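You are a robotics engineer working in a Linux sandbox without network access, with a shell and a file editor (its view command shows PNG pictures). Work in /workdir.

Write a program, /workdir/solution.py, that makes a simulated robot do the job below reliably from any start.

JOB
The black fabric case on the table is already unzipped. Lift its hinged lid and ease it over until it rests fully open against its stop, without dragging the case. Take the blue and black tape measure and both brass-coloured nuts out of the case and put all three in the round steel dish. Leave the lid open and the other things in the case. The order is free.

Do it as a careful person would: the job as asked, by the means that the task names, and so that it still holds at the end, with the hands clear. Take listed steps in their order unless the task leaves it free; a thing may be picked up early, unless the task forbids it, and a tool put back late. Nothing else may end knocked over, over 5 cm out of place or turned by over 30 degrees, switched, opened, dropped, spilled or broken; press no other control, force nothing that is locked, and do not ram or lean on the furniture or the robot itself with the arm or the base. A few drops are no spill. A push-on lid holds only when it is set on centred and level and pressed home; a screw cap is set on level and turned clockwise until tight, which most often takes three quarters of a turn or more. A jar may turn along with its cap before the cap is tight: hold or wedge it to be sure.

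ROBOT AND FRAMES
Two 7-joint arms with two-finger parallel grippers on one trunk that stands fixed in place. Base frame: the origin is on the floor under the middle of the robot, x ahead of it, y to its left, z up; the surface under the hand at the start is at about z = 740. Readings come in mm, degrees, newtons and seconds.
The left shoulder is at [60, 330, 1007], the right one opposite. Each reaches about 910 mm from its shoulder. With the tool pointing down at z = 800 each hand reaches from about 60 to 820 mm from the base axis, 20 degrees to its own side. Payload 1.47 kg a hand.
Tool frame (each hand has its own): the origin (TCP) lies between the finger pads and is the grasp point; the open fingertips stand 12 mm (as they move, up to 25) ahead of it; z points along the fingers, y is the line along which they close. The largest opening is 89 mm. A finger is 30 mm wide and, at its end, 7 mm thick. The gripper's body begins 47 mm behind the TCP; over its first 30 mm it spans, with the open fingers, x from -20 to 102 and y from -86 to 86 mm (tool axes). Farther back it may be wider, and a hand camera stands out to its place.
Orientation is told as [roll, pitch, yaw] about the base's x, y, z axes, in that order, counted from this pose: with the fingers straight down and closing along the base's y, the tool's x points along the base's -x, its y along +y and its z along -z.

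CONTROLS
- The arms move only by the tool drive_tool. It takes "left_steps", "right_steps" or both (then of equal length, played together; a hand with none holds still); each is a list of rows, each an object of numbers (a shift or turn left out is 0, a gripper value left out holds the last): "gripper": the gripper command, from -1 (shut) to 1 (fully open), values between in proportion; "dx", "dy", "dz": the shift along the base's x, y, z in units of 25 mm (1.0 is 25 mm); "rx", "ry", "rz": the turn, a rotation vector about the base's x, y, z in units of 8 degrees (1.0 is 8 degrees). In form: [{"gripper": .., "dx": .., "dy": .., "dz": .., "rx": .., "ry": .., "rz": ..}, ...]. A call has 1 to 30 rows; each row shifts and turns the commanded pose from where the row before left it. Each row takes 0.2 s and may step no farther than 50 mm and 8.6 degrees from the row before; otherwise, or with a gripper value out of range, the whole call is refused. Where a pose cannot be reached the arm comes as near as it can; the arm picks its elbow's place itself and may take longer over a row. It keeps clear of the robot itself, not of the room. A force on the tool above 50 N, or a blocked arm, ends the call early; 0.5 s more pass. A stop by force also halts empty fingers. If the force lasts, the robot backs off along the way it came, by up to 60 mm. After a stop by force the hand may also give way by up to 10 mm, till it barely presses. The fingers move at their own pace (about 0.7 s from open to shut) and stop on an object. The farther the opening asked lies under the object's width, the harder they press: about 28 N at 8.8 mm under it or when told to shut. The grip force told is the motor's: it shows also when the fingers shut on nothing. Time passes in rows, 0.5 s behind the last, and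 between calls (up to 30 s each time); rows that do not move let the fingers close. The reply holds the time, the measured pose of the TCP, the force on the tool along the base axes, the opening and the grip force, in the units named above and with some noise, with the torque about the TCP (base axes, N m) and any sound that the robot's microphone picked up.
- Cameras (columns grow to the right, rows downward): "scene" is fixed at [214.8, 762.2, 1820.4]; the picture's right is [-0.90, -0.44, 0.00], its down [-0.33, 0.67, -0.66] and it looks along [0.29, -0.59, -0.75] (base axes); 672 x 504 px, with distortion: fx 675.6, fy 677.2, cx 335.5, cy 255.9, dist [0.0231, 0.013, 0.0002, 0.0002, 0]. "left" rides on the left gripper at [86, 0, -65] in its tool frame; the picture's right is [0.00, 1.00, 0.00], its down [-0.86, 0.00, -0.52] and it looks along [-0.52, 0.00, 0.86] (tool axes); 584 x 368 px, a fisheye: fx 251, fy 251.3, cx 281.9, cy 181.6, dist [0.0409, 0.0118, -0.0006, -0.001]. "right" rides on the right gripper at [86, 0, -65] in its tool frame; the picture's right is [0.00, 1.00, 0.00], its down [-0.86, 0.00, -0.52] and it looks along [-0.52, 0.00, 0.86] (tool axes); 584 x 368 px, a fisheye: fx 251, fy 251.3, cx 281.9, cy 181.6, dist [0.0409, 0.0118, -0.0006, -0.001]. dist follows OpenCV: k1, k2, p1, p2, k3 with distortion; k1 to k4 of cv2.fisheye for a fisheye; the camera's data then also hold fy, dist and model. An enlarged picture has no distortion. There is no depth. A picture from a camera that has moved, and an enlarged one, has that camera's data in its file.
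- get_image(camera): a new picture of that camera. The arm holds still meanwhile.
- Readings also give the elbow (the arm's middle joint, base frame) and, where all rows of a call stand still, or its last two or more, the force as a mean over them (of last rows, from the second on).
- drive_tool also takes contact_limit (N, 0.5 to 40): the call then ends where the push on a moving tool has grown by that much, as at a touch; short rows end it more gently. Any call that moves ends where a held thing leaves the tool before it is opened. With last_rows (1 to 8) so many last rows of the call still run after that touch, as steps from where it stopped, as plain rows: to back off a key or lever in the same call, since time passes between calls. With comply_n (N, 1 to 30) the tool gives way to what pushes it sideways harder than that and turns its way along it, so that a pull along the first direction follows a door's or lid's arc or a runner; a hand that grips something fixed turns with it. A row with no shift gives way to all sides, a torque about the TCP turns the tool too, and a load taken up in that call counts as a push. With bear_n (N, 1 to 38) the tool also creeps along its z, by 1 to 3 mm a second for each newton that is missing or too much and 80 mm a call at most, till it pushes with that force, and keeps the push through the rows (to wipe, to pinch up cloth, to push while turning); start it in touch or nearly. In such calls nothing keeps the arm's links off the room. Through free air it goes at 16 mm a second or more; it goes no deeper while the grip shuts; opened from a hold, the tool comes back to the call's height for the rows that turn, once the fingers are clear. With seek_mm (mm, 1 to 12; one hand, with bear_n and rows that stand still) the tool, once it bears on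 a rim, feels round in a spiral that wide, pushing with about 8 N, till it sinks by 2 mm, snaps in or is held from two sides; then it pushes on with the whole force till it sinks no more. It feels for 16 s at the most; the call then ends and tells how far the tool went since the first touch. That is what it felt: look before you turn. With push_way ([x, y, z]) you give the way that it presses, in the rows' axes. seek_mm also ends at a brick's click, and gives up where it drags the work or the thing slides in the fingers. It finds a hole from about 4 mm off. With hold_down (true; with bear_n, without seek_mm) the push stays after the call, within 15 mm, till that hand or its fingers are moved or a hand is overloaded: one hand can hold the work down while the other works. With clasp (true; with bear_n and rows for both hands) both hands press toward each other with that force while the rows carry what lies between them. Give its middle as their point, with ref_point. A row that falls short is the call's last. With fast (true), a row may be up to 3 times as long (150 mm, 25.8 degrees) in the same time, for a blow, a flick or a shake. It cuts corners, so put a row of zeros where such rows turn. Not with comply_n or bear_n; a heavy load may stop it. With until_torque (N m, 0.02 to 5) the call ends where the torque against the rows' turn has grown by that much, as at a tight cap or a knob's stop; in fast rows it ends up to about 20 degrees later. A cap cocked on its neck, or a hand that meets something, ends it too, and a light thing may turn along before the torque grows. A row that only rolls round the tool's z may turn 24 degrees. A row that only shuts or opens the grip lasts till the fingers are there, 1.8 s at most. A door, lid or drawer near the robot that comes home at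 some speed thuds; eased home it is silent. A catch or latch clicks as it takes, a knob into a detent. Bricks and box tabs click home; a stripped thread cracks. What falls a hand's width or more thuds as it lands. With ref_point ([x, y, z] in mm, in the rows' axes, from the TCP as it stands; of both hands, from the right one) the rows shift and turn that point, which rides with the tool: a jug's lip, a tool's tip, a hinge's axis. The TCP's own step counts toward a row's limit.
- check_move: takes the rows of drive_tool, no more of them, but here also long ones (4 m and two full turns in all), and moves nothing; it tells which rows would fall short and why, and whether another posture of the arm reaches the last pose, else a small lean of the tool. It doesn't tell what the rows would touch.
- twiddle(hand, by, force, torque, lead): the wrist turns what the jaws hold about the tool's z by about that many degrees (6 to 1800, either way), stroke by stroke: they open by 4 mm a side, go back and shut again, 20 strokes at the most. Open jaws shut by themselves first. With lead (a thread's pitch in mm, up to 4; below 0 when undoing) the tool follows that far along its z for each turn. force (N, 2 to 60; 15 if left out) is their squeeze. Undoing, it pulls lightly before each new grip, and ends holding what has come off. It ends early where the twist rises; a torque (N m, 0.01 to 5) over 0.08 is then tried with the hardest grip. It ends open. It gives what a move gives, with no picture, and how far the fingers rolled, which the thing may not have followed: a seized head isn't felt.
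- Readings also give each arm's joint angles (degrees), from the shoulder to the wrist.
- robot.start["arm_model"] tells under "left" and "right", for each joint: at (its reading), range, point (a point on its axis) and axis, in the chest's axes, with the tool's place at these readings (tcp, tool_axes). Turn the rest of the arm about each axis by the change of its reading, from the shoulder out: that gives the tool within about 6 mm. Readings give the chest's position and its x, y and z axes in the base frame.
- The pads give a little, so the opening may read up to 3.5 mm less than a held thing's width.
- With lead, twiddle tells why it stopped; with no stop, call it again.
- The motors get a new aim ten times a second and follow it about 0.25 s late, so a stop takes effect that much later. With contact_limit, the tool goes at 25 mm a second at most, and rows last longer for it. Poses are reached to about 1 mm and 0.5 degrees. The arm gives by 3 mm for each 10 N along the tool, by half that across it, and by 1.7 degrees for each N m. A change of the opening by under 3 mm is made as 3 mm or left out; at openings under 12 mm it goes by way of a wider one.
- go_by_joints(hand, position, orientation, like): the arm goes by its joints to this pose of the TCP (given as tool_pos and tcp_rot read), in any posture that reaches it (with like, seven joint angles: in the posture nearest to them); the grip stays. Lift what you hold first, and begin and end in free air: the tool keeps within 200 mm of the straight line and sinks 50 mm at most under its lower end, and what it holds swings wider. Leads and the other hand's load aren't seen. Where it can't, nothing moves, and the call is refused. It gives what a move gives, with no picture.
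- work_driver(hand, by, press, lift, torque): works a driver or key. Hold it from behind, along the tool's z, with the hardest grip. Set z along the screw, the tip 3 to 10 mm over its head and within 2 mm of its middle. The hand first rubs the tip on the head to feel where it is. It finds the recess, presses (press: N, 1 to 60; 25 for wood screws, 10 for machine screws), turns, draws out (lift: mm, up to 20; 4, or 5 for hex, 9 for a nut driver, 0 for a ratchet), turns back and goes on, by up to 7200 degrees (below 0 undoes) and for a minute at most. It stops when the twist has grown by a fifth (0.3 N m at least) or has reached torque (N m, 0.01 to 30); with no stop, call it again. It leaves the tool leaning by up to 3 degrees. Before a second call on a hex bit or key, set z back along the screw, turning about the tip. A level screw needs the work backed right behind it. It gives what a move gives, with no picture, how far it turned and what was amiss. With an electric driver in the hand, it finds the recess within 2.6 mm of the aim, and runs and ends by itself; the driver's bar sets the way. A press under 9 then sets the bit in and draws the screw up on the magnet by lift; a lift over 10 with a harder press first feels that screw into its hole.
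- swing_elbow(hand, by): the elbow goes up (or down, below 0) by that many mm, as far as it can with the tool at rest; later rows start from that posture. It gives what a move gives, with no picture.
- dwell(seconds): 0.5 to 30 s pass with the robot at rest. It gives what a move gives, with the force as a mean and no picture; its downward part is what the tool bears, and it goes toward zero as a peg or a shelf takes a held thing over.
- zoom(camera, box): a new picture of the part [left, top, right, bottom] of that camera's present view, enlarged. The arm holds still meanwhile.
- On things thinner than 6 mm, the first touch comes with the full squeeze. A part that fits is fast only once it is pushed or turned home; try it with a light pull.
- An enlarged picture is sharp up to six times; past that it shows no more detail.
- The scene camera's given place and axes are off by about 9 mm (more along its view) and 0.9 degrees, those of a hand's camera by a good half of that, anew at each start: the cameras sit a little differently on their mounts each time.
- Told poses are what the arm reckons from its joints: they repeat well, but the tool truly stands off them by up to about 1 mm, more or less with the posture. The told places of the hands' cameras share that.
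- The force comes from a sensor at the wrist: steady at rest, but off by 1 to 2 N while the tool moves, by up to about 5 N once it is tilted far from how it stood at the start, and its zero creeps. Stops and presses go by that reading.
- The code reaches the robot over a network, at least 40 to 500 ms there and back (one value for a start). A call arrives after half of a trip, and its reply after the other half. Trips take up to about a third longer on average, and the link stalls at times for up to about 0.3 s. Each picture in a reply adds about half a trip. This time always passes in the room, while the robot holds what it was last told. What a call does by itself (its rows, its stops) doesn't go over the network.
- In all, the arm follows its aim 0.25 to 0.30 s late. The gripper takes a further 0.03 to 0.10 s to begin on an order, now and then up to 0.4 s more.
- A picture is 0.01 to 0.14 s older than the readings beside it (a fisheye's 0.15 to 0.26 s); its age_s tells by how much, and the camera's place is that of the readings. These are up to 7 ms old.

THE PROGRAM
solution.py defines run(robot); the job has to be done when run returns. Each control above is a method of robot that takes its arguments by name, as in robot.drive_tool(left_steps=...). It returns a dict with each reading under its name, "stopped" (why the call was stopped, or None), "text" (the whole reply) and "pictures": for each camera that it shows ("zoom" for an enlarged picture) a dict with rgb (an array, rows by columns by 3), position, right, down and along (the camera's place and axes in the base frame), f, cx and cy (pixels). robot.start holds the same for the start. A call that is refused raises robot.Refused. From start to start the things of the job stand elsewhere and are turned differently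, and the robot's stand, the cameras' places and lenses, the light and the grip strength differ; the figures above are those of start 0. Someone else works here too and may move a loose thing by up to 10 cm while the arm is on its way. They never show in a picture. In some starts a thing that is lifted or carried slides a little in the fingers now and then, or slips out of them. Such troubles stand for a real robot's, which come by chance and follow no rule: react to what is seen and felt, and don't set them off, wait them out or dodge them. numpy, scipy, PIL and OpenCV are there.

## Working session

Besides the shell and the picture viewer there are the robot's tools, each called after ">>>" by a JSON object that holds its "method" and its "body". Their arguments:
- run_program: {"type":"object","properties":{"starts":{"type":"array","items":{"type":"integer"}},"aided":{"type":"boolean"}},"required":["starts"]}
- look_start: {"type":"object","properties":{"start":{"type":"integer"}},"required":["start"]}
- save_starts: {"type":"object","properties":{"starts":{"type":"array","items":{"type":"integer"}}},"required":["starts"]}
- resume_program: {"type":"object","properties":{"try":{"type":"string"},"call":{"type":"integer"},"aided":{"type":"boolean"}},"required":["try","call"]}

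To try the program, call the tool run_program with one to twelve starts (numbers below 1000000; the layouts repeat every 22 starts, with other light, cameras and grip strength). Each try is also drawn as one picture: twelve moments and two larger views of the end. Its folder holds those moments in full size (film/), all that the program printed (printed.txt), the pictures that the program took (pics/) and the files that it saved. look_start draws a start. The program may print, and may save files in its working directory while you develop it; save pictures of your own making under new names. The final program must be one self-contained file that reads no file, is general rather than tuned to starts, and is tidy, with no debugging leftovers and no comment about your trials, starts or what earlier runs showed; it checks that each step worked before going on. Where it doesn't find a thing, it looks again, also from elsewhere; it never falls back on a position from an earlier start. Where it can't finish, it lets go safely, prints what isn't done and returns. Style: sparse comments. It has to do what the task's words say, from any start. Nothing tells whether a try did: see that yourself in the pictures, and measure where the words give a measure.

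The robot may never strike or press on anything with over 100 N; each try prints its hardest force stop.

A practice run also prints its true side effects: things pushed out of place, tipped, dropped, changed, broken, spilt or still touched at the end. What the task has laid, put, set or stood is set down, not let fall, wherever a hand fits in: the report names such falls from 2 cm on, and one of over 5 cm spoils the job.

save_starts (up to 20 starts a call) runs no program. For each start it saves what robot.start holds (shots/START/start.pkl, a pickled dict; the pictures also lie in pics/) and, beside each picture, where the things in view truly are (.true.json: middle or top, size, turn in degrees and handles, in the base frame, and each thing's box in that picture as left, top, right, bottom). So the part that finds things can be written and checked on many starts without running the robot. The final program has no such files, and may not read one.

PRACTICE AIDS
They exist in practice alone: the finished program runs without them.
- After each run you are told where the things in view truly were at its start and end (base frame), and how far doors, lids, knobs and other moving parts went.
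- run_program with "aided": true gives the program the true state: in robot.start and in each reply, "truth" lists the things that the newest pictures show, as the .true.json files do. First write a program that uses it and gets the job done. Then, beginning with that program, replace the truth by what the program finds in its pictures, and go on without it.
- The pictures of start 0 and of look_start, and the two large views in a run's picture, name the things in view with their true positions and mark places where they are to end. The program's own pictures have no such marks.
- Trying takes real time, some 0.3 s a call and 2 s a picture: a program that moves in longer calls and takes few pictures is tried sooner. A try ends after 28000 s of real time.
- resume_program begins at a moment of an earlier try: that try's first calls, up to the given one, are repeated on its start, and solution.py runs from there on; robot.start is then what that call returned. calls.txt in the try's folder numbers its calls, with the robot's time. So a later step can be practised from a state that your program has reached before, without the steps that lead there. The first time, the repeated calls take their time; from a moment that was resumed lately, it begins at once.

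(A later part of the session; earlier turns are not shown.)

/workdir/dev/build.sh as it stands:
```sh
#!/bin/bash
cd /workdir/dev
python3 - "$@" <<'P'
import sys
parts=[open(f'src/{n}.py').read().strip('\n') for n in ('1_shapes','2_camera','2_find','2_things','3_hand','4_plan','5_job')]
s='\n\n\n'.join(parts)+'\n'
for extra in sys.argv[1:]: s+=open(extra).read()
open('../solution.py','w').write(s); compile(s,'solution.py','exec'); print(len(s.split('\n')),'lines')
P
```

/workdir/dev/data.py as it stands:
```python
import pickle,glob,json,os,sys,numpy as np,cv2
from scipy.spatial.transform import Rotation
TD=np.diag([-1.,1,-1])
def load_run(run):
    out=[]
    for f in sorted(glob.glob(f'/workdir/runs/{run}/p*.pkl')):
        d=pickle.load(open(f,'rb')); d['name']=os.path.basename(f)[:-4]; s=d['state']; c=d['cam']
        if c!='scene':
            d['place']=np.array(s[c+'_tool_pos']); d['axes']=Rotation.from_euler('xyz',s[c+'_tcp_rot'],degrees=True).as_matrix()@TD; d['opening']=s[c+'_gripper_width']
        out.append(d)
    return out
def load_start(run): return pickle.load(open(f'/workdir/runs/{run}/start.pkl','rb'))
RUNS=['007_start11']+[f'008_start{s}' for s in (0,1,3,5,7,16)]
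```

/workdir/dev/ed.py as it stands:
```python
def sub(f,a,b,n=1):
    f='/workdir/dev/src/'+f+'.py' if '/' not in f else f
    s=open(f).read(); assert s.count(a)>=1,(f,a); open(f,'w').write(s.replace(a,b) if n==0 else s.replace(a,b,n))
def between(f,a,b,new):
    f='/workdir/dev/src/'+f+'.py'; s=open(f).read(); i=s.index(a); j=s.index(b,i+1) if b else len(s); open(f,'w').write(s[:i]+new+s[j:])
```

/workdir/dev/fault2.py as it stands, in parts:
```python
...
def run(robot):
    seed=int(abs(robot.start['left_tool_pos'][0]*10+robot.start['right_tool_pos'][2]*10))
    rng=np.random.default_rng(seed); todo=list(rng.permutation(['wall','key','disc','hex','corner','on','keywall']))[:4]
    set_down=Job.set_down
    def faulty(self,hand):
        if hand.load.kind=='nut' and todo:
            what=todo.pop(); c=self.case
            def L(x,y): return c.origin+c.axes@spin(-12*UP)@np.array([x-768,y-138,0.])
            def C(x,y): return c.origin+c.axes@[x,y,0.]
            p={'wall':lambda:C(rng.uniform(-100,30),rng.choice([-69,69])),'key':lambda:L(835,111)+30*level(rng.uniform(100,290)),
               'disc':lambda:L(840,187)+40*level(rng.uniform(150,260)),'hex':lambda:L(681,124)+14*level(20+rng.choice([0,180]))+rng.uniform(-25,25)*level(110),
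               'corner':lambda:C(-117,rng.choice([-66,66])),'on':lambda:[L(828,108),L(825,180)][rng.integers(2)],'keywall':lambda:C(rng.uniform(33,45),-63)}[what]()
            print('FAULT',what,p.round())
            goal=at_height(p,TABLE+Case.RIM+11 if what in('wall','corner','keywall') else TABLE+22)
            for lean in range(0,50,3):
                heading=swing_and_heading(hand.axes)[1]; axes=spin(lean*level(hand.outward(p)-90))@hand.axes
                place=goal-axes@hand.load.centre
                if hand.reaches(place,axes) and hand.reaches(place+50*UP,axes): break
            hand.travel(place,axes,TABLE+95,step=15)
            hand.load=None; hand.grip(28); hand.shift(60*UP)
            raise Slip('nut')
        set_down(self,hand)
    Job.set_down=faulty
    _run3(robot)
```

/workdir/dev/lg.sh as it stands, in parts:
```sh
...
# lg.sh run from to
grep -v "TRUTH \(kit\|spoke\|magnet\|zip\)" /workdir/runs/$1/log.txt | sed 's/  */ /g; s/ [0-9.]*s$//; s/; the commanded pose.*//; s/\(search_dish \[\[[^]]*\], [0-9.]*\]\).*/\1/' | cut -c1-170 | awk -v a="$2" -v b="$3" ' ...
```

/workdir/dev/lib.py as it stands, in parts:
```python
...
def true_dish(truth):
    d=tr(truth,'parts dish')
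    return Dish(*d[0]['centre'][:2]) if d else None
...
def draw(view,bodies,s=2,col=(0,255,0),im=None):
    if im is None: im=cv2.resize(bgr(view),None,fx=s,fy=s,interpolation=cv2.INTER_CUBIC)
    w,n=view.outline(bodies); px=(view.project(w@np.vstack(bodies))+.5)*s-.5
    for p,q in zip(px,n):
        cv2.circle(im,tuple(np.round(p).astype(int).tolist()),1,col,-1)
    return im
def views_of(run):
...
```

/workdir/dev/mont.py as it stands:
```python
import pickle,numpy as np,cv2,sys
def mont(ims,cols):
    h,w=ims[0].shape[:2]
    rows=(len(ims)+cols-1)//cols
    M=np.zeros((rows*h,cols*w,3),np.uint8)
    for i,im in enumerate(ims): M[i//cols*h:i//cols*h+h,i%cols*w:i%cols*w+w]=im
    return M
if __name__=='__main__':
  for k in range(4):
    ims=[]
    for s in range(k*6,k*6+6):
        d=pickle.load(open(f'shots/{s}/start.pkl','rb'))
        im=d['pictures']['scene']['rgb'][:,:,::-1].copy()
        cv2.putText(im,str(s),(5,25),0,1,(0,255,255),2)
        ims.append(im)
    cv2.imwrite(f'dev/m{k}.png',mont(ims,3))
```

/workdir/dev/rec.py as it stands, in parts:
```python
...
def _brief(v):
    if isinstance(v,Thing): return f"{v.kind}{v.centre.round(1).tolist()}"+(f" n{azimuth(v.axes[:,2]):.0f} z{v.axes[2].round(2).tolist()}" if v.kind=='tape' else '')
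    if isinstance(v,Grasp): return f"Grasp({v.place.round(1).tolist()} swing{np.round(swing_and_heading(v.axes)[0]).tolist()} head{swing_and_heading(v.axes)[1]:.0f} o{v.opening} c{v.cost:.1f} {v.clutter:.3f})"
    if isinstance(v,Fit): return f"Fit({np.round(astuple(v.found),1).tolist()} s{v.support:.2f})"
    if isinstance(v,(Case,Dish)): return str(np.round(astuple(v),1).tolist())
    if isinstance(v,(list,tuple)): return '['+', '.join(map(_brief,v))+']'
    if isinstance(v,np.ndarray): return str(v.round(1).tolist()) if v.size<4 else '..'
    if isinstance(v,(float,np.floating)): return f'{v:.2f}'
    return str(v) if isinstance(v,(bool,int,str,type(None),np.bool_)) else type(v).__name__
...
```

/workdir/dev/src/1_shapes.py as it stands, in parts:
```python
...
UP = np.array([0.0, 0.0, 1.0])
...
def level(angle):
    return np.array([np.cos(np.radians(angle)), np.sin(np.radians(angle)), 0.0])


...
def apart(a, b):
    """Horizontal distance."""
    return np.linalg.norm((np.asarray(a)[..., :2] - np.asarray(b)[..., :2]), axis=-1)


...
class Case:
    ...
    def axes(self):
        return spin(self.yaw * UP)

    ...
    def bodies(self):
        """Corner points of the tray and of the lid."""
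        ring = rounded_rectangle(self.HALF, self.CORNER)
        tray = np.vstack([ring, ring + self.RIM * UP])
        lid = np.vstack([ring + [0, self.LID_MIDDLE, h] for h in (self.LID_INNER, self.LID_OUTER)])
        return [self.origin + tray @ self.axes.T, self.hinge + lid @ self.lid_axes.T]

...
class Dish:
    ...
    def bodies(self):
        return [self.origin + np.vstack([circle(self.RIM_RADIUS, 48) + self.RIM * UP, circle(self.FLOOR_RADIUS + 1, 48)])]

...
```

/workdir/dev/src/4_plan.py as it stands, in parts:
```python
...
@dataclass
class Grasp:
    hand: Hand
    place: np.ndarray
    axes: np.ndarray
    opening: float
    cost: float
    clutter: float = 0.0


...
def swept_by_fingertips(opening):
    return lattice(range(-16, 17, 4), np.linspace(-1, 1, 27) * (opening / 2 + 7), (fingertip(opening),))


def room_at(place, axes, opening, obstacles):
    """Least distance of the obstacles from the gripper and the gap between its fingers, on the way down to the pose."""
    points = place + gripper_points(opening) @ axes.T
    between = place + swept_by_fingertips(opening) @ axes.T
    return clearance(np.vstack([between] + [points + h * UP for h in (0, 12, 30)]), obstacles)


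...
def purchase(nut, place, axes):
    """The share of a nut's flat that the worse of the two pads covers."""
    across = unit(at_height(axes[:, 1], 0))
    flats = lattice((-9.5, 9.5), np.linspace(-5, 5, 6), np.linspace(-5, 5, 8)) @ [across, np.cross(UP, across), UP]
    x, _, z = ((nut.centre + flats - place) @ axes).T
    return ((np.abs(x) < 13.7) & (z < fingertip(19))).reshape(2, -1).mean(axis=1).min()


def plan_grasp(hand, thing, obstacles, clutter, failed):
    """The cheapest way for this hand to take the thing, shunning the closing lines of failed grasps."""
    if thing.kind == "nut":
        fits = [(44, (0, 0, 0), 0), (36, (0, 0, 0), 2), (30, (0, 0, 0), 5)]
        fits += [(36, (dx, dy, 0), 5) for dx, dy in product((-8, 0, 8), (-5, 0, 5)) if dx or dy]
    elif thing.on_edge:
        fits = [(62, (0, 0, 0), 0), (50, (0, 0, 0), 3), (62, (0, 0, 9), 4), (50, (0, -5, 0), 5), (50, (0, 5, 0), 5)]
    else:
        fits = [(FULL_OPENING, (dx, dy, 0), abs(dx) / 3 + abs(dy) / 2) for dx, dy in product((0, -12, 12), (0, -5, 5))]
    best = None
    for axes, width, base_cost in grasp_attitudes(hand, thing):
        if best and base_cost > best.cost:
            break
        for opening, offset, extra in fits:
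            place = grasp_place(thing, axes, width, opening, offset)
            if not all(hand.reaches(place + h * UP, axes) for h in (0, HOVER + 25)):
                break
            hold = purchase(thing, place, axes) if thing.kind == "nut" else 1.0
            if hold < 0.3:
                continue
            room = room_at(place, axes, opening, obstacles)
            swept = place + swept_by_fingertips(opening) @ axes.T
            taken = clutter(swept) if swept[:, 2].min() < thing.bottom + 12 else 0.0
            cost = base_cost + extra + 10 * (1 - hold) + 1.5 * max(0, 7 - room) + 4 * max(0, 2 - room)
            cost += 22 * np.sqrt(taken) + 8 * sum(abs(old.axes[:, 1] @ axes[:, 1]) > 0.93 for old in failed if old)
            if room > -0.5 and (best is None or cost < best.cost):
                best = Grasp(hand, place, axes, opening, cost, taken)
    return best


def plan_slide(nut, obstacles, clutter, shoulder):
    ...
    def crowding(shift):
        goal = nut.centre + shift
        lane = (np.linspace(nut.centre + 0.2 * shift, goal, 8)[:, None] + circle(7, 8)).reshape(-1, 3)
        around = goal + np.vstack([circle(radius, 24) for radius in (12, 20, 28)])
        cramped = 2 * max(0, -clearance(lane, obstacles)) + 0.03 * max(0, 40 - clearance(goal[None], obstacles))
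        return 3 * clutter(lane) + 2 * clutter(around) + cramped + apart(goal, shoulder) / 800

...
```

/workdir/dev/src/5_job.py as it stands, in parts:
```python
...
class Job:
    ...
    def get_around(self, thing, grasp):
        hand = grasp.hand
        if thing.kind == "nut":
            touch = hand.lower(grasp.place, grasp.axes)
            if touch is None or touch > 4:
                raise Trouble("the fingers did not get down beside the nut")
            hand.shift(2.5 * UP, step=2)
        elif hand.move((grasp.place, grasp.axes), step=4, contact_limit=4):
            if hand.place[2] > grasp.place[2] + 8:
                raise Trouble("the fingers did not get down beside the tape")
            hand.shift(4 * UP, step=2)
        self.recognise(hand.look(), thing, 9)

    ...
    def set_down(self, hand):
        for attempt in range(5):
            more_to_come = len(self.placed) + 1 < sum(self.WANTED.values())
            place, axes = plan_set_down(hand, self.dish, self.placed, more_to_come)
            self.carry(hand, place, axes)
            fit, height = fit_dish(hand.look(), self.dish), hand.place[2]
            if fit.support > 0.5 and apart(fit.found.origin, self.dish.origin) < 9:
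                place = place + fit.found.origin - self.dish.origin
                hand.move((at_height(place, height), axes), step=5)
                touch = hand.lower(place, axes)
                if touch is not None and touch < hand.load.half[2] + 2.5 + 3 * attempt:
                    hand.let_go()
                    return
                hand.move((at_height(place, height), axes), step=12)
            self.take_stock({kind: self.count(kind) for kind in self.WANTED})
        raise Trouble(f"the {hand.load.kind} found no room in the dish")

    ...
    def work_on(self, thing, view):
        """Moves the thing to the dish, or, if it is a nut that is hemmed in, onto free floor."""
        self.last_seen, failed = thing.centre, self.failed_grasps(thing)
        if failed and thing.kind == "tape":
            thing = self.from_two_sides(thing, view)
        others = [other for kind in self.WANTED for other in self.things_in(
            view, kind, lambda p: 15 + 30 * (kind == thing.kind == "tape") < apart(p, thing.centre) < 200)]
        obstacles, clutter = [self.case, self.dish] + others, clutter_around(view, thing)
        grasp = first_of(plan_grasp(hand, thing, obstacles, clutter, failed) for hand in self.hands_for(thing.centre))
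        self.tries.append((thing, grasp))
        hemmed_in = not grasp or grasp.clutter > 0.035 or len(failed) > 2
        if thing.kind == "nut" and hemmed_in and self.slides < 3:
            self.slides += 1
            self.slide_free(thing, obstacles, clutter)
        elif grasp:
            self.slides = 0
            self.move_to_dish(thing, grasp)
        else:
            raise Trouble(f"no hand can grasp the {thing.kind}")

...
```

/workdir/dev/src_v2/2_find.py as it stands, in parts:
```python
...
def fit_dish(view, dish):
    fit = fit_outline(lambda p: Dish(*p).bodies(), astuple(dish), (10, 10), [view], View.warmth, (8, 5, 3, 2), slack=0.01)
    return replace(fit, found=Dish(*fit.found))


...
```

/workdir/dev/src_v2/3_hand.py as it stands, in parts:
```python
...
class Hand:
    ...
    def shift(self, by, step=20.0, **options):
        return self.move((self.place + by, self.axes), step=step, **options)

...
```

```bash
cd /workdir/dev; for n in 41 43 44 45 46; do echo == $n;  grep "TRUTH \(axle\)\|SAY\|^.slide_free\] \|plan_slide\|plan_press\|plan_grasp\|lower\|pick_up-lift" ../runs/016_start$n/log.txt | grep -v TOUCH | sed 's/  */ /g; s/ [0-9.]*s$//; s/ q\[.*//; s/\] \[[^]]*\] F/] F/' | cut -c1-120 | tail -n +7; done
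```

```text
== 41
 plan_grasp Grasp([761.2, 100.2, 771.4] swing[-7.0, -10.0, 0.0] head-33 o44 c5.8 0.000)
 TRUTH axle nut [784.0, 160.0, 748.0] -65.0 0 [743.0, 754.0]
SAY the nut is not where it was
 plan_grasp Grasp([783.9, 160.7, 771.4] swing[0.0, -12.0, 0.0] head2 o44 c6.9 0.001)
 lower -1.95
[pick_up-lift] t150.2 left [785.7, 160.4, 771.5] F[-0.4, 0.4, 0.5] w19.1
[pick_up-lift] t151.5 left [785.1, 160.7, 786.3] F[-0.2, 0.9, -0.1] w19.1
 TRUTH axle nut [366.0, 55.0, 799.0] -166.0 0 [794.0, 805.0]
 lower 0.40
 TRUTH axle nut [367.0, 54.0, 759.0] -166.0 0 [754.0, 765.0]
 plan_grasp Grasp([754.6, 175.8, 769.6] swing[-1.0, -4.0, 0.0] head-13 o44 c2.5 0.000)
 lower -1.80
[pick_up-lift] t192.5 left [755.3, 175.8, 769.8] F[-0.3, 0.8, 0.3] w21.6
[pick_up-lift] t193.7 left [756.0, 175.5, 784.9] F[-0.2, 0.8, -0.1] w21.6
 TRUTH axle nut [377.0, 7.0, 829.0] -49.0 0 [823.0, 834.0]
 lower 0.10
 TRUTH axle nut [377.0, 5.0, 759.0] -32.0 0 [754.0, 765.0]
SAY Done: the lid is open and all three things are in the dish.
== 43
 plan_grasp Grasp([764.9, 100.3, 771.4] swing[-4.0, -11.0, 0.0] head-18 o44 c6.1 0.001)
 lower -2.45
[pick_up-lift] t150.5 left [764.6, 99.7, 770.8] F[-0.1, -0.2, 0.2] w19.1
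[pick_up-lift] t151.9 left [764.4, 99.7, 786.4] F[-0.2, -0.2, -0.3] w19.1
 TRUTH axle nut [481.0, 293.0, 800.0] -172.0 3 [793.0, 806.0]
 lower 0.80
 TRUTH axle nut [480.0, 293.0, 759.0] -172.0 0 [754.0, 765.0]
 plan_grasp Grasp([757.6, 175.2, 769.6] swing[-1.0, -4.0, 0.0] head-13 o44 c2.9 0.001)
 TRUTH axle nut [790.0, 116.0, 748.0] -92.0 0 [743.0, 754.0]
SAY the nut is not where it was
 plan_grasp Grasp([793.1, 116.2, 772.0] swing[-4.0, -15.0, 0.0] head-16 o44 c8.4 0.007)
 lower -2.44
[pick_up-lift] t214.6 left [792.3, 115.9, 771.5] F[-0.1, -0.2, 0.1] w21.1
[pick_up-lift] t216.1 left [791.7, 115.6, 786.6] F[-0.1, -0.4, -0.2] w21.1
 TRUTH axle nut [444.0, 319.0, 798.0] -127.0 0 [793.0, 804.0]
 lower 0.70
 TRUTH axle nut [444.0, 318.0, 759.0] -127.0 0 [754.0, 765.0]
SAY Done: the lid is open and all three things are in the dish.
== 44
 plan_grasp Grasp([762.7, 101.0, 771.4] swing[-4.0, -11.0, 0.0] head-18 o44 c5.3 0.000)
 lower -2.85
[pick_up-lift] t137.3 left [763.9, 99.7, 770.4] F[0.0, 0.1, -0.2] w19.2
[pick_up-lift] t138.5 left [763.8, 99.9, 785.7] F[0.2, 0.2, -0.6] w19.2
SAY the nut slipped out of the fingers
 TRUTH axle nut [604.0, 186.0, 750.0] 117.0 90 [735.0, 764.0]
 plan_grasp Grasp([755.6, 175.6, 769.6] swing[-1.0, -4.0, 0.0] head-13 o44 c2.9 0.001)
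 lower -2.80
[pick_up-lift] t165.6 left [757.6, 175.6, 769.1] F[0.1, 0.3, 0.1] w21.2
[pick_up-lift] t166.8 left [757.8, 176.1, 784.1] F[0.2, 0.4, -0.5] w21.2
 TRUTH axle nut [365.0, 129.0, 799.0] 156.0 1 [793.0, 804.0]
 lower 0.90
 TRUTH axle nut [363.0, 128.0, 759.0] 156.0 0 [754.0, 765.0]
 plan_grasp Grasp([594.5, 186.8, 766.4] swing[0.0, -0.0, 0.0] head-30 o36 c7.4 0.001)
 lower -2.56
[pick_up-lift] t211.5 left [592.2, 188.5, 766.3] F[0.1, 0.2, -0.3] w11.2
[pick_up-lift] t212.7 left [591.8, 188.4, 781.1] F[0.0, 0.1, -0.3] w11.2
 TRUTH axle nut [330.0, 142.0, 803.0] 83.0 90 [789.0, 817.0]
 lower 1.00
 TRUTH axle nut [329.0, 142.0, 764.0] 83.0 90 [749.0, 778.0]
SAY Done: the lid is open and all three things are in the dish.
== 45
 plan_grasp Grasp([762.8, 99.4, 771.4] swing[-4.0, -11.0, 0.0] head-18 o44 c6.6 0.002)
 lower -1.95
[pick_up-lift] t146.2 left [763.7, 98.2, 771.7] F[0.0, -0.1, -0.1] w19.1
[pick_up-lift] t147.6 left [763.5, 98.1, 785.9] F[-0.4, -0.4, -0.3] w19.1
 TRUTH axle nut [488.0, -75.0, 799.0] -168.0 0 [794.0, 805.0]
 lower 0.50
 TRUTH axle nut [487.0, -75.0, 759.0] -168.0 0 [754.0, 765.0]
 plan_grasp Grasp([755.7, 174.7, 769.6] swing[-1.0, -4.0, 0.0] head-13 o44 c4.0 0.007)
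 TRUTH axle nut [768.0, 114.0, 748.0] -95.0 0 [743.0, 754.0]
SAY the nut is not where it was
 plan_grasp Grasp([769.4, 111.9, 771.4] swing[-9.0, -8.0, 0.0] head-47 o44 c7.5 0.003)
 lower -1.75
[pick_up-lift] t209.4 left [770.1, 110.7, 771.7] F[-0.4, -0.3, -0.2] w19.1
[pick_up-lift] t210.8 left [770.1, 110.7, 787.1] F[-0.3, -0.1, -0.3] w19.1
 TRUTH axle nut [508.0, -114.0, 823.0] 164.0 1 [818.0, 829.0]
 lower 0.40
 TRUTH axle nut [508.0, -115.0, 759.0] 164.0 0 [754.0, 765.0]
SAY Done: the lid is open and all three things are in the dish.
== 46
 plan_grasp Grasp([762.5, 101.1, 771.4] swing[-7.0, -10.0, 0.0] head-33 o44 c6.3 0.001)
 TRUTH axle nut [794.0, 148.0, 748.0] -68.0 0 [743.0, 754.0]
SAY the nut is not where it was
 plan_grasp Grasp([794.7, 148.5, 772.0] swing[-11.0, -12.0, 0.0] head-44 o44 c8.7 0.003)
 lower -2.64
[pick_up-lift] t140.3 left [796.0, 146.3, 771.5] F[-0.4, 0.3, -0.2] w22.0
[pick_up-lift] t141.6 left [795.8, 146.3, 786.5] F[-0.3, 0.4, -0.4] w22.0
 TRUTH axle nut [478.0, 3.0, 799.0] -126.0 0 [793.0, 804.0]
 lower 0.80
 TRUTH axle nut [477.0, 2.0, 759.0] -126.0 0 [754.0, 765.0]
 plan_grasp Grasp([756.6, 176.3, 769.6] swing[-1.0, -4.0, 0.0] head-12 o44 c3.3 0.002)
 lower -2.50
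[pick_up-lift] t180.3 left [757.4, 175.9, 769.7] F[-0.4, 0.0, -0.1] w21.2
[pick_up-lift] t181.6 left [757.7, 176.1, 784.4] F[-0.2, 0.0, -0.6] w21.2
 TRUTH axle nut [496.0, -42.0, 834.0] 136.0 0 [828.0, 839.0]
 lower 0.50
 TRUTH axle nut [495.0, -42.0, 759.0] 136.0 0 [754.0, 765.0]
SAY Done: the lid is open and all three things are in the dish.
```

```bash
cd /workdir/dev; cat > t_dish.py <<'P'
from lib import *
P=views_of('016_start42'); ims=[]
for i in (16,22):
    p=P[i]; v=p['view']; d=true_dish(p['truth']); f=fit_dish(v,d); print(f)
    im=draw(v,f.found.bodies()); m=cv2.resize(v.usable,None,fx=2,fy=2,interpolation=0); im[m==0]//=2; ims.append(im)
cv2.imwrite('v.png',mont(ims,2))
P
python3 t_dish.py; grep -h -A3 "PIC.* set_down$" ../runs/01[056]*/log.txt | grep fit_dish | sed 's/.* s0/0/; s/).*//' | sort -n | tr '\n' ' '
```

```text
Fit(found=Dish(x=np.float64(282.5260237703144), y=np.float64(71.39083567068512)), matched=np.float32(149.0), seen=np.int64(192), total=248)
Fit(found=Dish(x=np.float64(282.12662629769767), y=np.float64(71.8359751903281)), matched=np.float32(53.5754), seen=np.int64(131), total=170)
     fit_dish Fit([335.9, 120.7] s1.00      fit_dish Fit([336.0, 120.6] s1.00      fit_dish Fit([352.3, 20.0] s1.00      fit_dish Fit([352.6, 18.9] s1.00      fit_dish Fit([352.6, 19.0] s1.00      fit_dish Fit([366.1, -62.9] s1.00      fit_dish Fit([375.3, 165.2] s1.00      fit_dish Fit([377.2, 165.5] s1.00      fit_dish Fit([378.5, 165.5] s1.00      fit_dish Fit([410.1, 291.1] s1.00      fit_dish Fit([444.2, 78.2] s1.00      fit_dish Fit([444.7, 78.8] s1.00      fit_dish Fit([449.7, 282.9] s1.00      fit_dish Fit([450.3, 282.5] s1.00      fit_dish Fit([462.6, -34.1] s1.00      fit_dish Fit([462.9, -33.6] s1.00      fit_dish Fit([472.9, -108.8] s1.00      fit_dish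 Fit([473.0, -109.2] s1.00      fit_dish Fit([473.0, -109.6] s1.00 0.40 0.41 0.41 0.42 0.43 0.45 0.47 0.59 0.61 0.61 0.63 0.70 0.72 0.72 0.79 0.80 0.80 0.85 0.86 0.86 0.91 0.91 0.92 0.92 0.96 0.97 0.97 0.97 0.99 0.99 0.99 0.99 0.99 0.99 0.99 
```

View /workdir/dev/v.png

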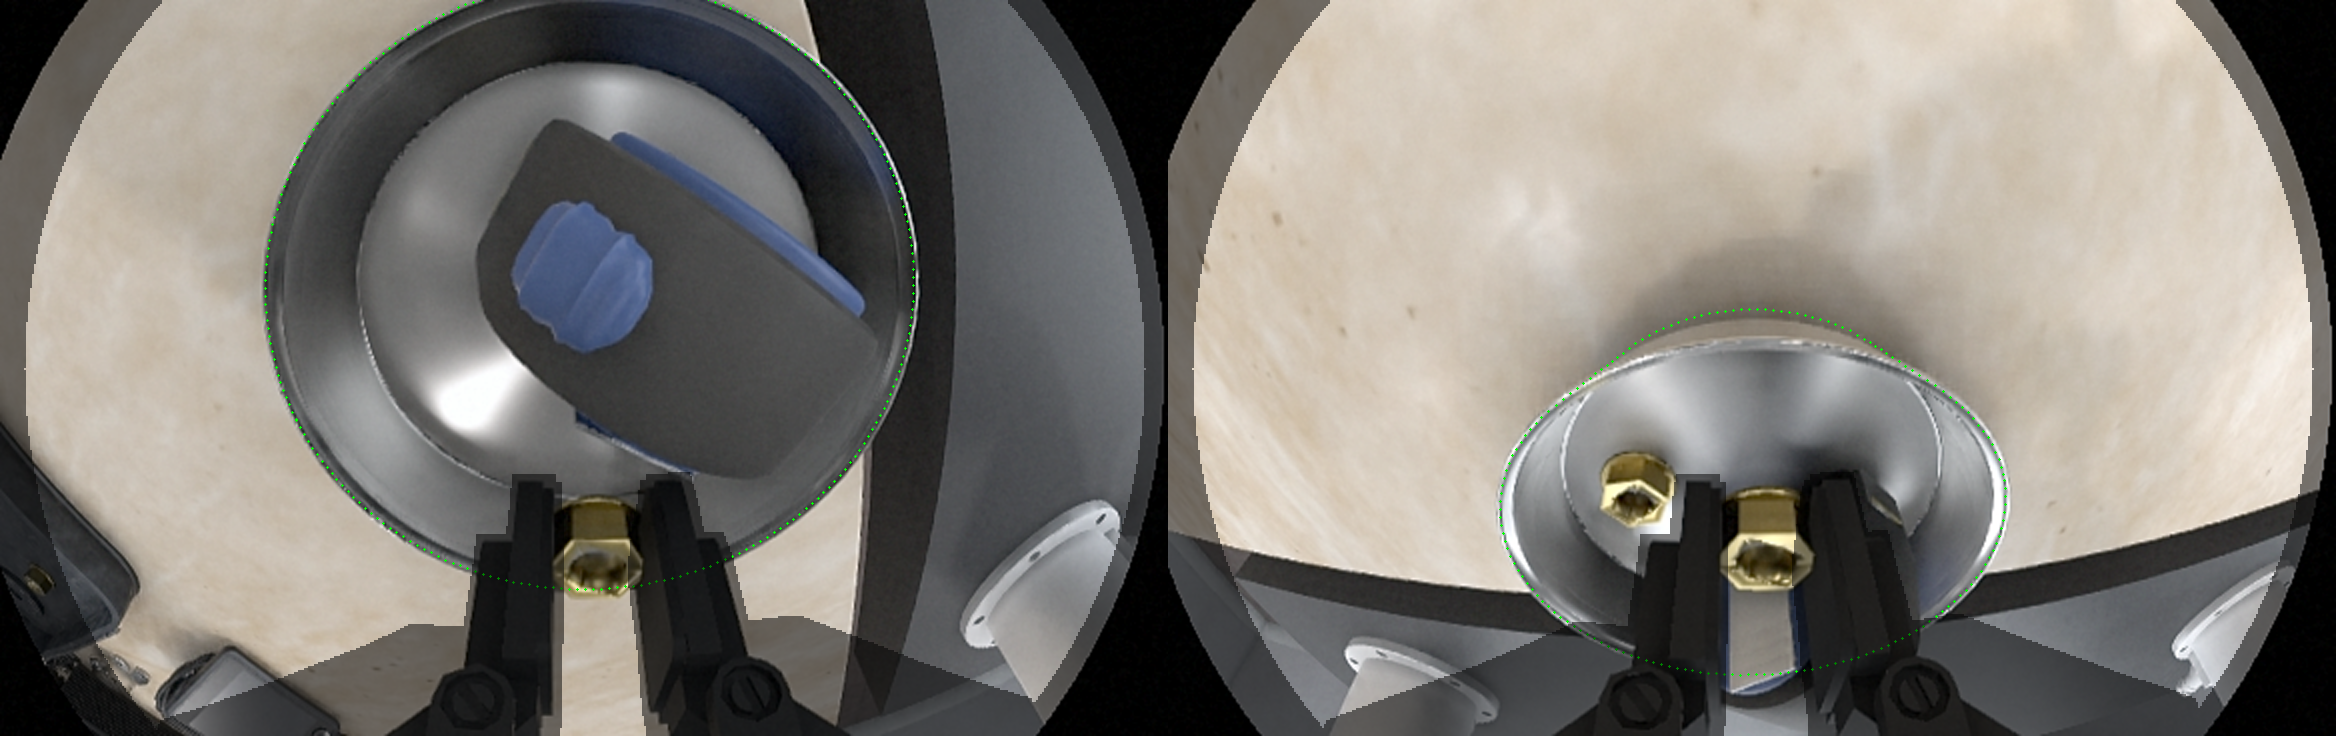

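```bash
cd /workdir/dev; cat > t_dish2.py <<'P'
from lib import *
import os
rng=np.random.default_rng(0); good=[];bad=[]
for run in sorted(glob.glob('/workdir/runs/01[0456]_*')):
    run=os.path.basename(run)
    try: P=views_of(run)
    except Exception as e: print(run,e); continue
    for p in P:
        if p['tag']!='set_down': continue
        d=true_dish(p['truth'])
        if not d: continue
        good.append(fit_dish(p['view'],d).support)
        for k in range(12):
            s=rng.uniform(12,100)*level(rng.uniform(0,360)); g=Dish(d.x+s[0],d.y+s[1]); f=fit_dish(p['view'],g)
            if apart(f.found.origin,g.origin)<9 and apart(f.found.origin,d.origin)>6: bad.append((round(float(f.support),2),round(float(np.linalg.norm(s)))))
print(len(good),np.sort(good)[:16].round(2)); print(len(bad),sorted(bad)[::-1][:20])
P
python3 t_dish2.py
```

```text
62 [0.41 0.41 0.42 0.42 0.43 0.45 0.47 0.58 0.62 0.62 0.63 0.65 0.69 0.72
 0.72 0.73]
650 [(0.32, 44), (0.29, 16), (0.29, 15), (0.28, 75), (0.27, 23), (0.26, 98), (0.26, 63), (0.26, 38), (0.24, 19), (0.23, 94), (0.23, 88), (0.23, 70), (0.23, 67), (0.23, 24), (0.22, 98), (0.22, 90), (0.22, 60), (0.22, 27), (0.22, 25), (0.21, 61)]
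```

```bash
cd /workdir/dev; python3 - <<'P'
from ed import *
sub('5_job','if fit.support > 0.5 and apart(fit.found.origin, self.dish.origin) < 9:','if fit.support > 0.37 - 0.07 * attempt and apart(fit.found.origin, self.dish.origin) < 9:')
sub('4_plan','''class Grasp:
    hand''','''class Grasp:
    """`rise` is how far above `place` the fingers have to close to pass over flat things beside a nut."""
    hand''')
sub('4_plan','    clutter: float = 0.0\n','    rise: float = 0.0\n')
between('4_plan','            hold = purchase(thing','            cost = base_cost + extra','''            swept = place + swept_by_fingertips(opening) @ axes.T
            taken = clutter(swept) if swept[:, 2].min() < thing.bottom + 12 else 0.0
            rise = 5.3 if taken > 0.03 else 0.0
            hold = purchase(thing, place + rise * UP, axes) if thing.kind == "nut" else 1.0
            if hold < 0.3:
                continue
            room = room_at(place, axes, opening, obstacles)
''')
sub('4_plan','Grasp(hand, place, axes, opening, cost, taken)','Grasp(hand, place, axes, opening, cost, rise)')
sub('4_plan','return 3 * clutter(lane) + 2','return 3 * np.sqrt(clutter(lane)) + 2')
sub('5_job','touch > 4:','touch > 5:')
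sub('5_job','hand.shift(2.5 * UP, step=2)','hand.shift(max(2.5, grasp.rise - touch) * UP, step=2)')
sub('5_job','''        hemmed_in = not grasp or grasp.clutter > 0.035 or len(failed) > 2
        if thing.kind == "nut" and hemmed_in and self.slides < 3:''','''        if thing.kind == "nut" and (not grasp or len(failed) > 2) and self.slides < 4:''')
sub('/workdir/dev/rec.py','{v.clutter:.3f}','r{v.rise}')
sub('/workdir/dev/fault2.py',"['wall','key','disc','hex','corner','on','keywall']","['wall','key','disc','hex','corner','hex2','hex3']")
sub('/workdir/dev/fault2.py',"'corner':lambda","'hex2':lambda:L(681,124)+16*level(200)+rng.uniform(-30,30)*level(110),'hex3':lambda:L(681,124)+rng.uniform(15,26)*level(20)+rng.uniform(-30,30)*level(110),'corner':lambda")
P
./build.sh rec.py fault2.py; cat > sl.sh <<'P'
#!/bin/bash
grep "TRUTH \(axle\|kit\|spoke\|magnet\)\|SAY\|^.slide_free\] \|plan_slide\|plan_press\|plan_grasp\|lower\|pick_up-lift" ../runs/$1/log.txt | grep -v TOUCH | sed 's/  */ /g; s/ [0-9.]*s$//; s/ q\[.*//; s/\] \[[^]]*\] F/] F/' | cut -c1-110 | awk '/FAULT/{on=1} on'
P
```

```text
1661 lines
```

>>> {"method": "run_program", "body": {"starts": [3,18,19,5,20,11], "aided": true}}

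```text
start 3: the program ran to its end; ended at 426 s after 263 calls; force stops 0; side effects: none; picture: runs/017_start3/film.png
truly, at the start (base frame, mm): case lid middle [776.0, 98.0, 845.0], turned to 49.6 degrees (shut 0.0, open 170.0); tape measure middle [785.0, 139.0, 776.0], turned 10.0 degrees; parts dish middle [377.0, 166.0, 761.0], turned -115.0 degrees; axle nut middle [755.0, 176.0, 748.0], turned -90.0 degrees; axle nut middle [761.0, 100.0, 748.0], turned -70.0 degrees
truly, at the end (base frame, mm): case lid middle [806.0, -40.0, 774.0], turned to 170.0 degrees (shut 0.0, open 170.0); tape measure middle [367.0, 144.0, 787.0], turned -27.0 degrees; parts dish middle [377.0, 166.0, 761.0], turned -115.0 degrees; axle nut middle [375.0, 207.0, 759.0], turned -179.0 degrees; axle nut middle [411.0, 176.0, 759.0], turned -42.0 degrees; plus key middle [616.0, 346.0, 785.0], slid to -0.0 (shut 0.0, open 2.0); power key middle [603.0, 344.0, 771.0], slid to -0.0 (shut 0.0, open 2.0); minus key middle [590.0, 342.0, 757.0], slid to -0.0 (shut 0.0, open 2.0); display lead middle [623.0, 439.0, 752.0]; handlebar display middle [633.0, 319.0, 767.0], turned -90.0 degrees
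truly, parts that move: case lid turns from 0 (shut) to 170 (open) degrees: 49.6 at the start, 49.6 to 170 on the way, 170 at the end; minus key slides from 0 (shut) to 2 (open) mm: -0 at the start, -0 to -0 on the way, -0 at the end; power key slides from 0 (shut) to 2 (open) mm: -0 at the start, -0 to -0 on the way, -0 at the end; plus key slides from 0 (shut) to 2 (open) mm: -0 at the start, -0 to -0 on the way, -0 at the end; right clamp screw turns from 0 (shut) to 360 (open) degrees: -0 at the start, -0 to -0 on the way, -0 at the end; zip slider slides from 0 (shut) to 197 (open) mm: 197 at the start, 197 to 197 on the way, 197 at the end; right clamp band turns from 0 (shut) to 15 (open) degrees: 0 at the start, 0 to 0 on the way, 0 at the end; left clamp screw turns from 0 (shut) to 360 (open) degrees: 0 at the start, 0 to 0 on the way, 0 at the end
the nut is not where it was
FAULT hex2 [678.  94. 740.]
the nut slipped out of the fingers
FAULT hex [705. 109. 740.]
the nut slipped out of the fingers
FAULT hex3 [699. 145. 740.]
the nut slipped out of the fingers
FAULT disc [804. 184. 740.]
the nut slipped out of the fingers
Done: the lid is open and all three things are in the dish.

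start 18: the program ran to its end; ended at 816 s after 463 calls; force stops 0; side effects: axle nut was dropped, not set down; axle nut was let fall 7 cm into its place; picture: runs/017_start18/film.png
truly, at the start (base frame, mm): case lid middle [726.0, 98.0, 845.0], turned to 49.6 degrees (shut 0.0, open 170.0); tape measure middle [735.0, 139.0, 776.0], turned 10.0 degrees; parts dish middle [269.0, -75.0, 761.0], turned 74.0 degrees; axle nut middle [705.0, 176.0, 748.0], turned -90.0 degrees; axle nut middle [711.0, 100.0, 748.0], turned -70.0 degrees
truly, at the end (base frame, mm): case lid middle [759.0, -40.0, 774.0], turned to 170.0 degrees (shut 0.0, open 170.0); tape measure middle [246.0, -86.0, 787.0], turned -63.0 degrees; parts dish middle [269.0, -75.0, 761.0], turned 74.0 degrees; axle nut middle [291.0, -44.0, 759.0], turned -136.0 degrees; axle nut middle [289.0, -122.0, 764.0], turned -123.0 degrees; plus key middle [566.0, 346.0, 785.0], slid to -0.0 (shut 0.0, open 2.0); power key middle [553.0, 344.0, 771.0], slid to -0.0 (shut 0.0, open 2.0); minus key middle [540.0, 342.0, 757.0], slid to -0.0 (shut 0.0, open 2.0); display lead middle [573.0, 439.0, 752.0]; handlebar display middle [583.0, 319.0, 767.0], turned -90.0 degrees; throttle grip middle [655.0, 431.0, 760.0], turned to -0.0 degrees (shut 0.0, open 65.0)
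truly, parts that move: case lid turns from 0 (shut) to 170 (open) degrees: 49.6 at the start, 49.6 to 170 on the way, 170 at the end; throttle grip turns from 0 (shut) to 65 (open) degrees: -0 at the start, -0 to -0 on the way, -0 at the end; zip slider slides from 0 (shut) to 197 (open) mm: 197 at the start, 197 to 197 on the way, 197 at the end; right clamp screw turns from 0 (shut) to 360 (open) degrees: -0 at the start, -0 to -0 on the way, -0 at the end; right clamp band turns from 0 (shut) to 15 (open) degrees: 0 at the start, 0 to 0 on the way, 0 at the end; plus key slides from 0 (shut) to 2 (open) mm: -0 at the start, -0 to -0 on the way, -0 at the end; power key slides from 0 (shut) to 2 (open) mm: -0 at the start, -0 to -0 on the way, -0 at the end; minus key slides from 0 (shut) to 2 (open) mm: -0 at the start, -0 to -0 on the way, -0 at the end
FAULT hex3 [645. 141. 740.]
the nut slipped out of the fingers
FAULT hex2 [607. 145. 740.]
the nut slipped out of the fingers
FAULT key [767. 136. 740.]
the nut slipped out of the fingers
FAULT corner [590. 180. 740.]
the nut slipped out of the fingers
the nut slipped out of the fingers
the nut is not where it was
the nut is not where it was
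the nut is not where it was
the nut slipped out of the fingers
the nut slipped out of the fingers
the fingers did not close on the nut alone
the nut slipped out of the fingers
Done: the lid is open and all three things are in the dish.

start 19: the program ran to its end; ended at 468 s after 283 calls; force stops 0; side effects: none; picture: runs/017_start19/film.png
truly, at the start (base frame, mm): case lid middle [776.0, 99.0, 845.0], turned to 49.6 degrees (shut 0.0, open 170.0); tape measure middle [785.0, 140.0, 776.0], turned 10.0 degrees; parts dish middle [352.0, 20.0, 761.0], turned 72.0 degrees; axle nut middle [755.0, 176.0, 748.0], turned -90.0 degrees; axle nut middle [761.0, 101.0, 748.0], turned -70.0 degrees; plus key middle [616.0, 346.0, 785.0], slid to -0.0 (shut 0.0, open 2.0); power key middle [603.0, 344.0, 771.0], slid to -0.0 (shut 0.0, open 2.0); handlebar display middle [633.0, 319.0, 767.0], turned -90.0 degrees; minus key middle [590.0, 343.0, 757.0], slid to -0.0 (shut 0.0, open 2.0)
truly, at the end (base frame, mm): case lid middle [808.0, -38.0, 774.0], turned to 170.0 degrees (shut 0.0, open 170.0); tape measure middle [335.0, 5.0, 787.0], turned -47.0 degrees; parts dish middle [352.0, 20.0, 761.0], turned 72.0 degrees; axle nut middle [386.0, 17.0, 759.0], turned -62.0 degrees; axle nut middle [359.0, 52.0, 759.0], turned 134.0 degrees; plus key middle [616.0, 346.0, 785.0], slid to -0.0 (shut 0.0, open 2.0); power key middle [603.0, 344.0, 771.0], slid to -0.0 (shut 0.0, open 2.0); minus key middle [590.0, 343.0, 757.0], slid to -0.0 (shut 0.0, open 2.0); display lead middle [623.0, 439.0, 752.0]; handlebar display middle [633.0, 319.0, 767.0], turned -90.0 degrees
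truly, parts that move: case lid turns from 0 (shut) to 170 (open) degrees: 49.6 at the start, 49.6 to 170 on the way, 170 at the end; plus key slides from 0 (shut) to 2 (open) mm: -0 at the start, -0 to -0 on the way, -0 at the end; power key slides from 0 (shut) to 2 (open) mm: -0 at the start, -0 to -0 on the way, -0 at the end; minus key slides from 0 (shut) to 2 (open) mm: -0 at the start, -0 to -0 on the way, -0 at the end; right clamp screw turns from 0 (shut) to 360 (open) degrees: -0 at the start, -0 to -0 on the way, -0 at the end; zip slider slides from 0 (shut) to 197 (open) mm: 197 at the start, 197 to 197 on the way, 197 at the end; right clamp band turns from 0 (shut) to 15 (open) degrees: 0 at the start, 0 to 0 on the way, 0 at the end; left clamp screw turns from 0 (shut) to 360 (open) degrees: 0 at the start, 0 to 0 on the way, 0 at the end
the nut is not where it was
FAULT hex3 [702. 138. 740.]
the nut slipped out of the fingers
the nut slipped out of the fingers
FAULT wall [709.  56. 740.]
the nut slipped out of the fingers
FAULT hex [675. 109. 740.]
the nut slipped out of the fingers
FAULT corner [670.  52. 740.]
the nut slipped out of the fingers
Done: the lid is open and all three things are in the dish.

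start 5: the program ran to its end; ended at 354 s after 232 calls; force stops 0; side effects: none; picture: runs/017_start5/film.png
truly, at the start (base frame, mm): case lid middle [726.0, 98.0, 845.0], turned to 49.6 degrees (shut 0.0, open 170.0); tape measure middle [735.0, 139.0, 776.0], turned 10.0 degrees; parts dish middle [445.0, 78.0, 761.0], turned 175.0 degrees; axle nut middle [705.0, 176.0, 748.0], turned -90.0 degrees; axle nut middle [711.0, 100.0, 748.0], turned -70.0 degrees; plus key middle [566.0, 346.0, 785.0], slid to -0.0 (shut 0.0, open 2.0); power key middle [553.0, 344.0, 771.0], slid to -0.0 (shut 0.0, open 2.0); handlebar display middle [583.0, 319.0, 767.0], turned -90.0 degrees; minus key middle [540.0, 342.0, 757.0], slid to -0.0 (shut 0.0, open 2.0); display lead middle [573.0, 439.0, 752.0]; kit hex key middle [640.0, 121.0, 745.0], turned -70.0 degrees
truly, at the end (base frame, mm): case lid middle [756.0, -40.0, 774.0], turned to 170.0 degrees (shut 0.0, open 170.0); tape measure middle [431.0, 61.0, 787.0], turned -33.0 degrees; parts dish middle [445.0, 78.0, 761.0], turned 175.0 degrees; axle nut middle [482.0, 96.0, 759.0], turned 12.0 degrees; axle nut middle [434.0, 104.0, 759.0], turned -41.0 degrees; plus key middle [566.0, 346.0, 785.0], slid to -0.0 (shut 0.0, open 2.0); power key middle [553.0, 344.0, 771.0], slid to -0.0 (shut 0.0, open 2.0); minus key middle [540.0, 342.0, 757.0], slid to -0.0 (shut 0.0, open 2.0); display lead middle [573.0, 439.0, 752.0]; handlebar display middle [583.0, 319.0, 767.0], turned -90.0 degrees; throttle grip middle [655.0, 431.0, 760.0], turned to -0.0 degrees (shut 0.0, open 65.0)
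truly, parts that move: case lid turns from 0 (shut) to 170 (open) degrees: 49.6 at the start, 49.6 to 170 on the way, 170 at the end; plus key slides from 0 (shut) to 2 (open) mm: -0 at the start, -0 to -0 on the way, -0 at the end; power key slides from 0 (shut) to 2 (open) mm: -0 at the start, -0 to -0 on the way, -0 at the end; minus key slides from 0 (shut) to 2 (open) mm: -0 at the start, -0 to -0 on the way, -0 at the end; right clamp screw turns from 0 (shut) to 360 (open) degrees: -0 at the start, -0 to -0 on the way, -0 at the end; zip slider slides from 0 (shut) to 197 (open) mm: 197 at the start, 197 to 197 on the way, 197 at the end; right clamp band turns from 0 (shut) to 15 (open) degrees: 0 at the start, 0 to 0 on the way, 0 at the end; throttle grip turns from 0 (shut) to 65 (open) degrees: -0 at the start, -0 to -0 on the way, -0 at the end
FAULT hex3 [647. 131. 740.]
the nut slipped out of the fingers
FAULT corner [616.  53. 740.]
the nut slipped out of the fingers
the nut is not where it was
FAULT disc [767. 157. 740.]
the nut slipped out of the fingers
FAULT wall [655.  58. 740.]
the nut slipped out of the fingers
Done: the lid is open and all three things are in the dish.

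start 20: the program ran to its end; ended at 440 s after 280 calls; force stops 0; side effects: none; picture: runs/017_start20/film.png
truly, at the start (base frame, mm): case lid middle [726.0, 48.0, 845.0], turned to 49.6 degrees (shut 0.0, open 170.0); tape measure middle [735.0, 89.0, 776.0], turned 10.0 degrees; parts dish middle [282.0, 72.0, 761.0], turned 45.0 degrees; axle nut middle [705.0, 126.0, 748.0], turned -90.0 degrees; axle nut middle [711.0, 50.0, 748.0], turned -70.0 degrees; plus key middle [566.0, 296.0, 785.0], slid to -0.0 (shut 0.0, open 2.0); power key middle [553.0, 294.0, 771.0], slid to -0.0 (shut 0.0, open 2.0); handlebar display middle [583.0, 269.0, 767.0], turned -90.0 degrees; minus key middle [540.0, 292.0, 757.0], slid to -0.0 (shut 0.0, open 2.0)
truly, at the end (base frame, mm): case lid middle [755.0, -92.0, 774.0], turned to 170.0 degrees (shut 0.0, open 170.0); tape measure middle [262.0, 59.0, 787.0], turned -49.0 degrees; parts dish middle [282.0, 72.0, 761.0], turned 45.0 degrees; axle nut middle [298.0, 115.0, 759.0], turned -167.0 degrees; axle nut middle [304.0, 71.0, 759.0], turned 100.0 degrees; display lead middle [573.0, 389.0, 752.0]; plus key middle [566.0, 296.0, 785.0], slid to -0.0 (shut 0.0, open 2.0); power key middle [553.0, 294.0, 771.0], slid to -0.0 (shut 0.0, open 2.0); minus key middle [540.0, 292.0, 757.0], slid to -0.0 (shut 0.0, open 2.0); handlebar display middle [583.0, 269.0, 767.0], turned -90.0 degrees; cut-off brake middle [618.0, -358.0, 756.0], turned -90.0 degrees
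truly, parts that move: case lid turns from 0 (shut) to 170 (open) degrees: 49.6 at the start, 49.6 to 170 on the way, 170 at the end; plus key slides from 0 (shut) to 2 (open) mm: -0 at the start, -0 to -0 on the way, -0 at the end; power key slides from 0 (shut) to 2 (open) mm: -0 at the start, -0 to -0 on the way, -0 at the end; minus key slides from 0 (shut) to 2 (open) mm: -0 at the start, -0 to -0 on the way, -0 at the end; right clamp screw turns from 0 (shut) to 360 (open) degrees: -0 at the start, -0 to -0 on the way, -0 at the end; zip slider slides from 0 (shut) to 197 (open) mm: 197 at the start, 197 to 197 on the way, 197 at the end; right clamp band turns from 0 (shut) to 15 (open) degrees: 0 at the start, 0 to 0 on the way, 0 at the end; left clamp screw turns from 0 (shut) to 360 (open) degrees: 0 at the start, 0 to 0 on the way, 0 at the end
FAULT key [770.  39. 740.]
the nut slipped out of the fingers
the nut is not where it was
FAULT hex2 [606.  94. 740.]
the nut slipped out of the fingers
FAULT wall [657. 147. 740.]
the nut slipped out of the fingers
FAULT hex3 [643. 102. 740.]
the nut slipped out of the fingers
the nut slipped out of the fingers
the nut slipped out of the fingers
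Done: the lid is open and all three things are in the dish.

start 11: the program ran to its end; ended at 462 s after 240 calls; force stops 0; side effects: none; picture: runs/017_start11/film.png
truly, at the start (base frame, mm): case lid middle [726.0, 98.0, 845.0], turned to 49.6 degrees (shut 0.0, open 170.0); tape measure middle [735.0, 139.0, 776.0], turned 10.0 degrees; parts dish middle [348.0, 226.0, 761.0], turned 73.0 degrees; axle nut middle [705.0, 176.0, 748.0], turned -90.0 degrees; axle nut middle [711.0, 100.0, 748.0], turned -70.0 degrees; plus key middle [566.0, 346.0, 785.0], slid to -0.0 (shut 0.0, open 2.0); power key middle [553.0, 344.0, 771.0], slid to -0.0 (shut 0.0, open 2.0); minus key middle [540.0, 342.0, 757.0], slid to -0.0 (shut 0.0, open 2.0); handlebar display middle [583.0, 319.0, 767.0], turned -90.0 degrees; display lead middle [573.0, 439.0, 752.0]
truly, at the end (base frame, mm): case lid middle [756.0, -40.0, 774.0], turned to 170.0 degrees (shut 0.0, open 170.0); tape measure middle [338.0, 204.0, 787.0], turned -20.0 degrees; parts dish middle [348.0, 226.0, 761.0], turned 73.0 degrees; axle nut middle [337.0, 258.0, 759.0], turned 160.0 degrees; axle nut middle [379.0, 237.0, 759.0], turned -170.0 degrees; plus key middle [566.0, 346.0, 785.0], slid to -0.0 (shut 0.0, open 2.0); power key middle [553.0, 344.0, 771.0], slid to -0.0 (shut 0.0, open 2.0); minus key middle [540.0, 342.0, 757.0], slid to -0.0 (shut 0.0, open 2.0); display lead middle [573.0, 439.0, 752.0]; handlebar display middle [583.0, 319.0, 767.0], turned -90.0 degrees; throttle grip middle [655.0, 431.0, 760.0], turned to -0.0 degrees (shut 0.0, open 65.0)
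truly, parts that move: case lid turns from 0 (shut) to 170 (open) degrees: 49.6 at the start, 49.6 to 170 on the way, 170 at the end; plus key slides from 0 (shut) to 2 (open) mm: -0 at the start, -0 to -0 on the way, -0 at the end; power key slides from 0 (shut) to 2 (open) mm: -0 at the start, -0 to -0 on the way, -0 at the end; minus key slides from 0 (shut) to 2 (open) mm: -0 at the start, -0 to -0 on the way, -0 at the end; right clamp screw turns from 0 (shut) to 360 (open) degrees: -0 at the start, -0 to -0 on the way, -0 at the end; zip slider slides from 0 (shut) to 197 (open) mm: 197 at the start, 197 to 197.1 on the way, 197.1 at the end; right clamp band turns from 0 (shut) to 15 (open) degrees: 0 at the start, 0 to 0 on the way, 0 at the end; throttle grip turns from 0 (shut) to 65 (open) degrees: -0 at the start, -0 to -0 on the way, -0 at the end
FAULT hex3 [645. 133. 740.]
the nut slipped out of the fingers
FAULT disc [766. 156. 740.]
the nut slipped out of the fingers
the nut slipped out of the fingers
FAULT hex2 [618. 113. 740.]
the nut slipped out of the fingers
FAULT key [755. 116. 740.]
the nut slipped out of the fingers
Done: the lid is open and all three things are in the dish.
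```

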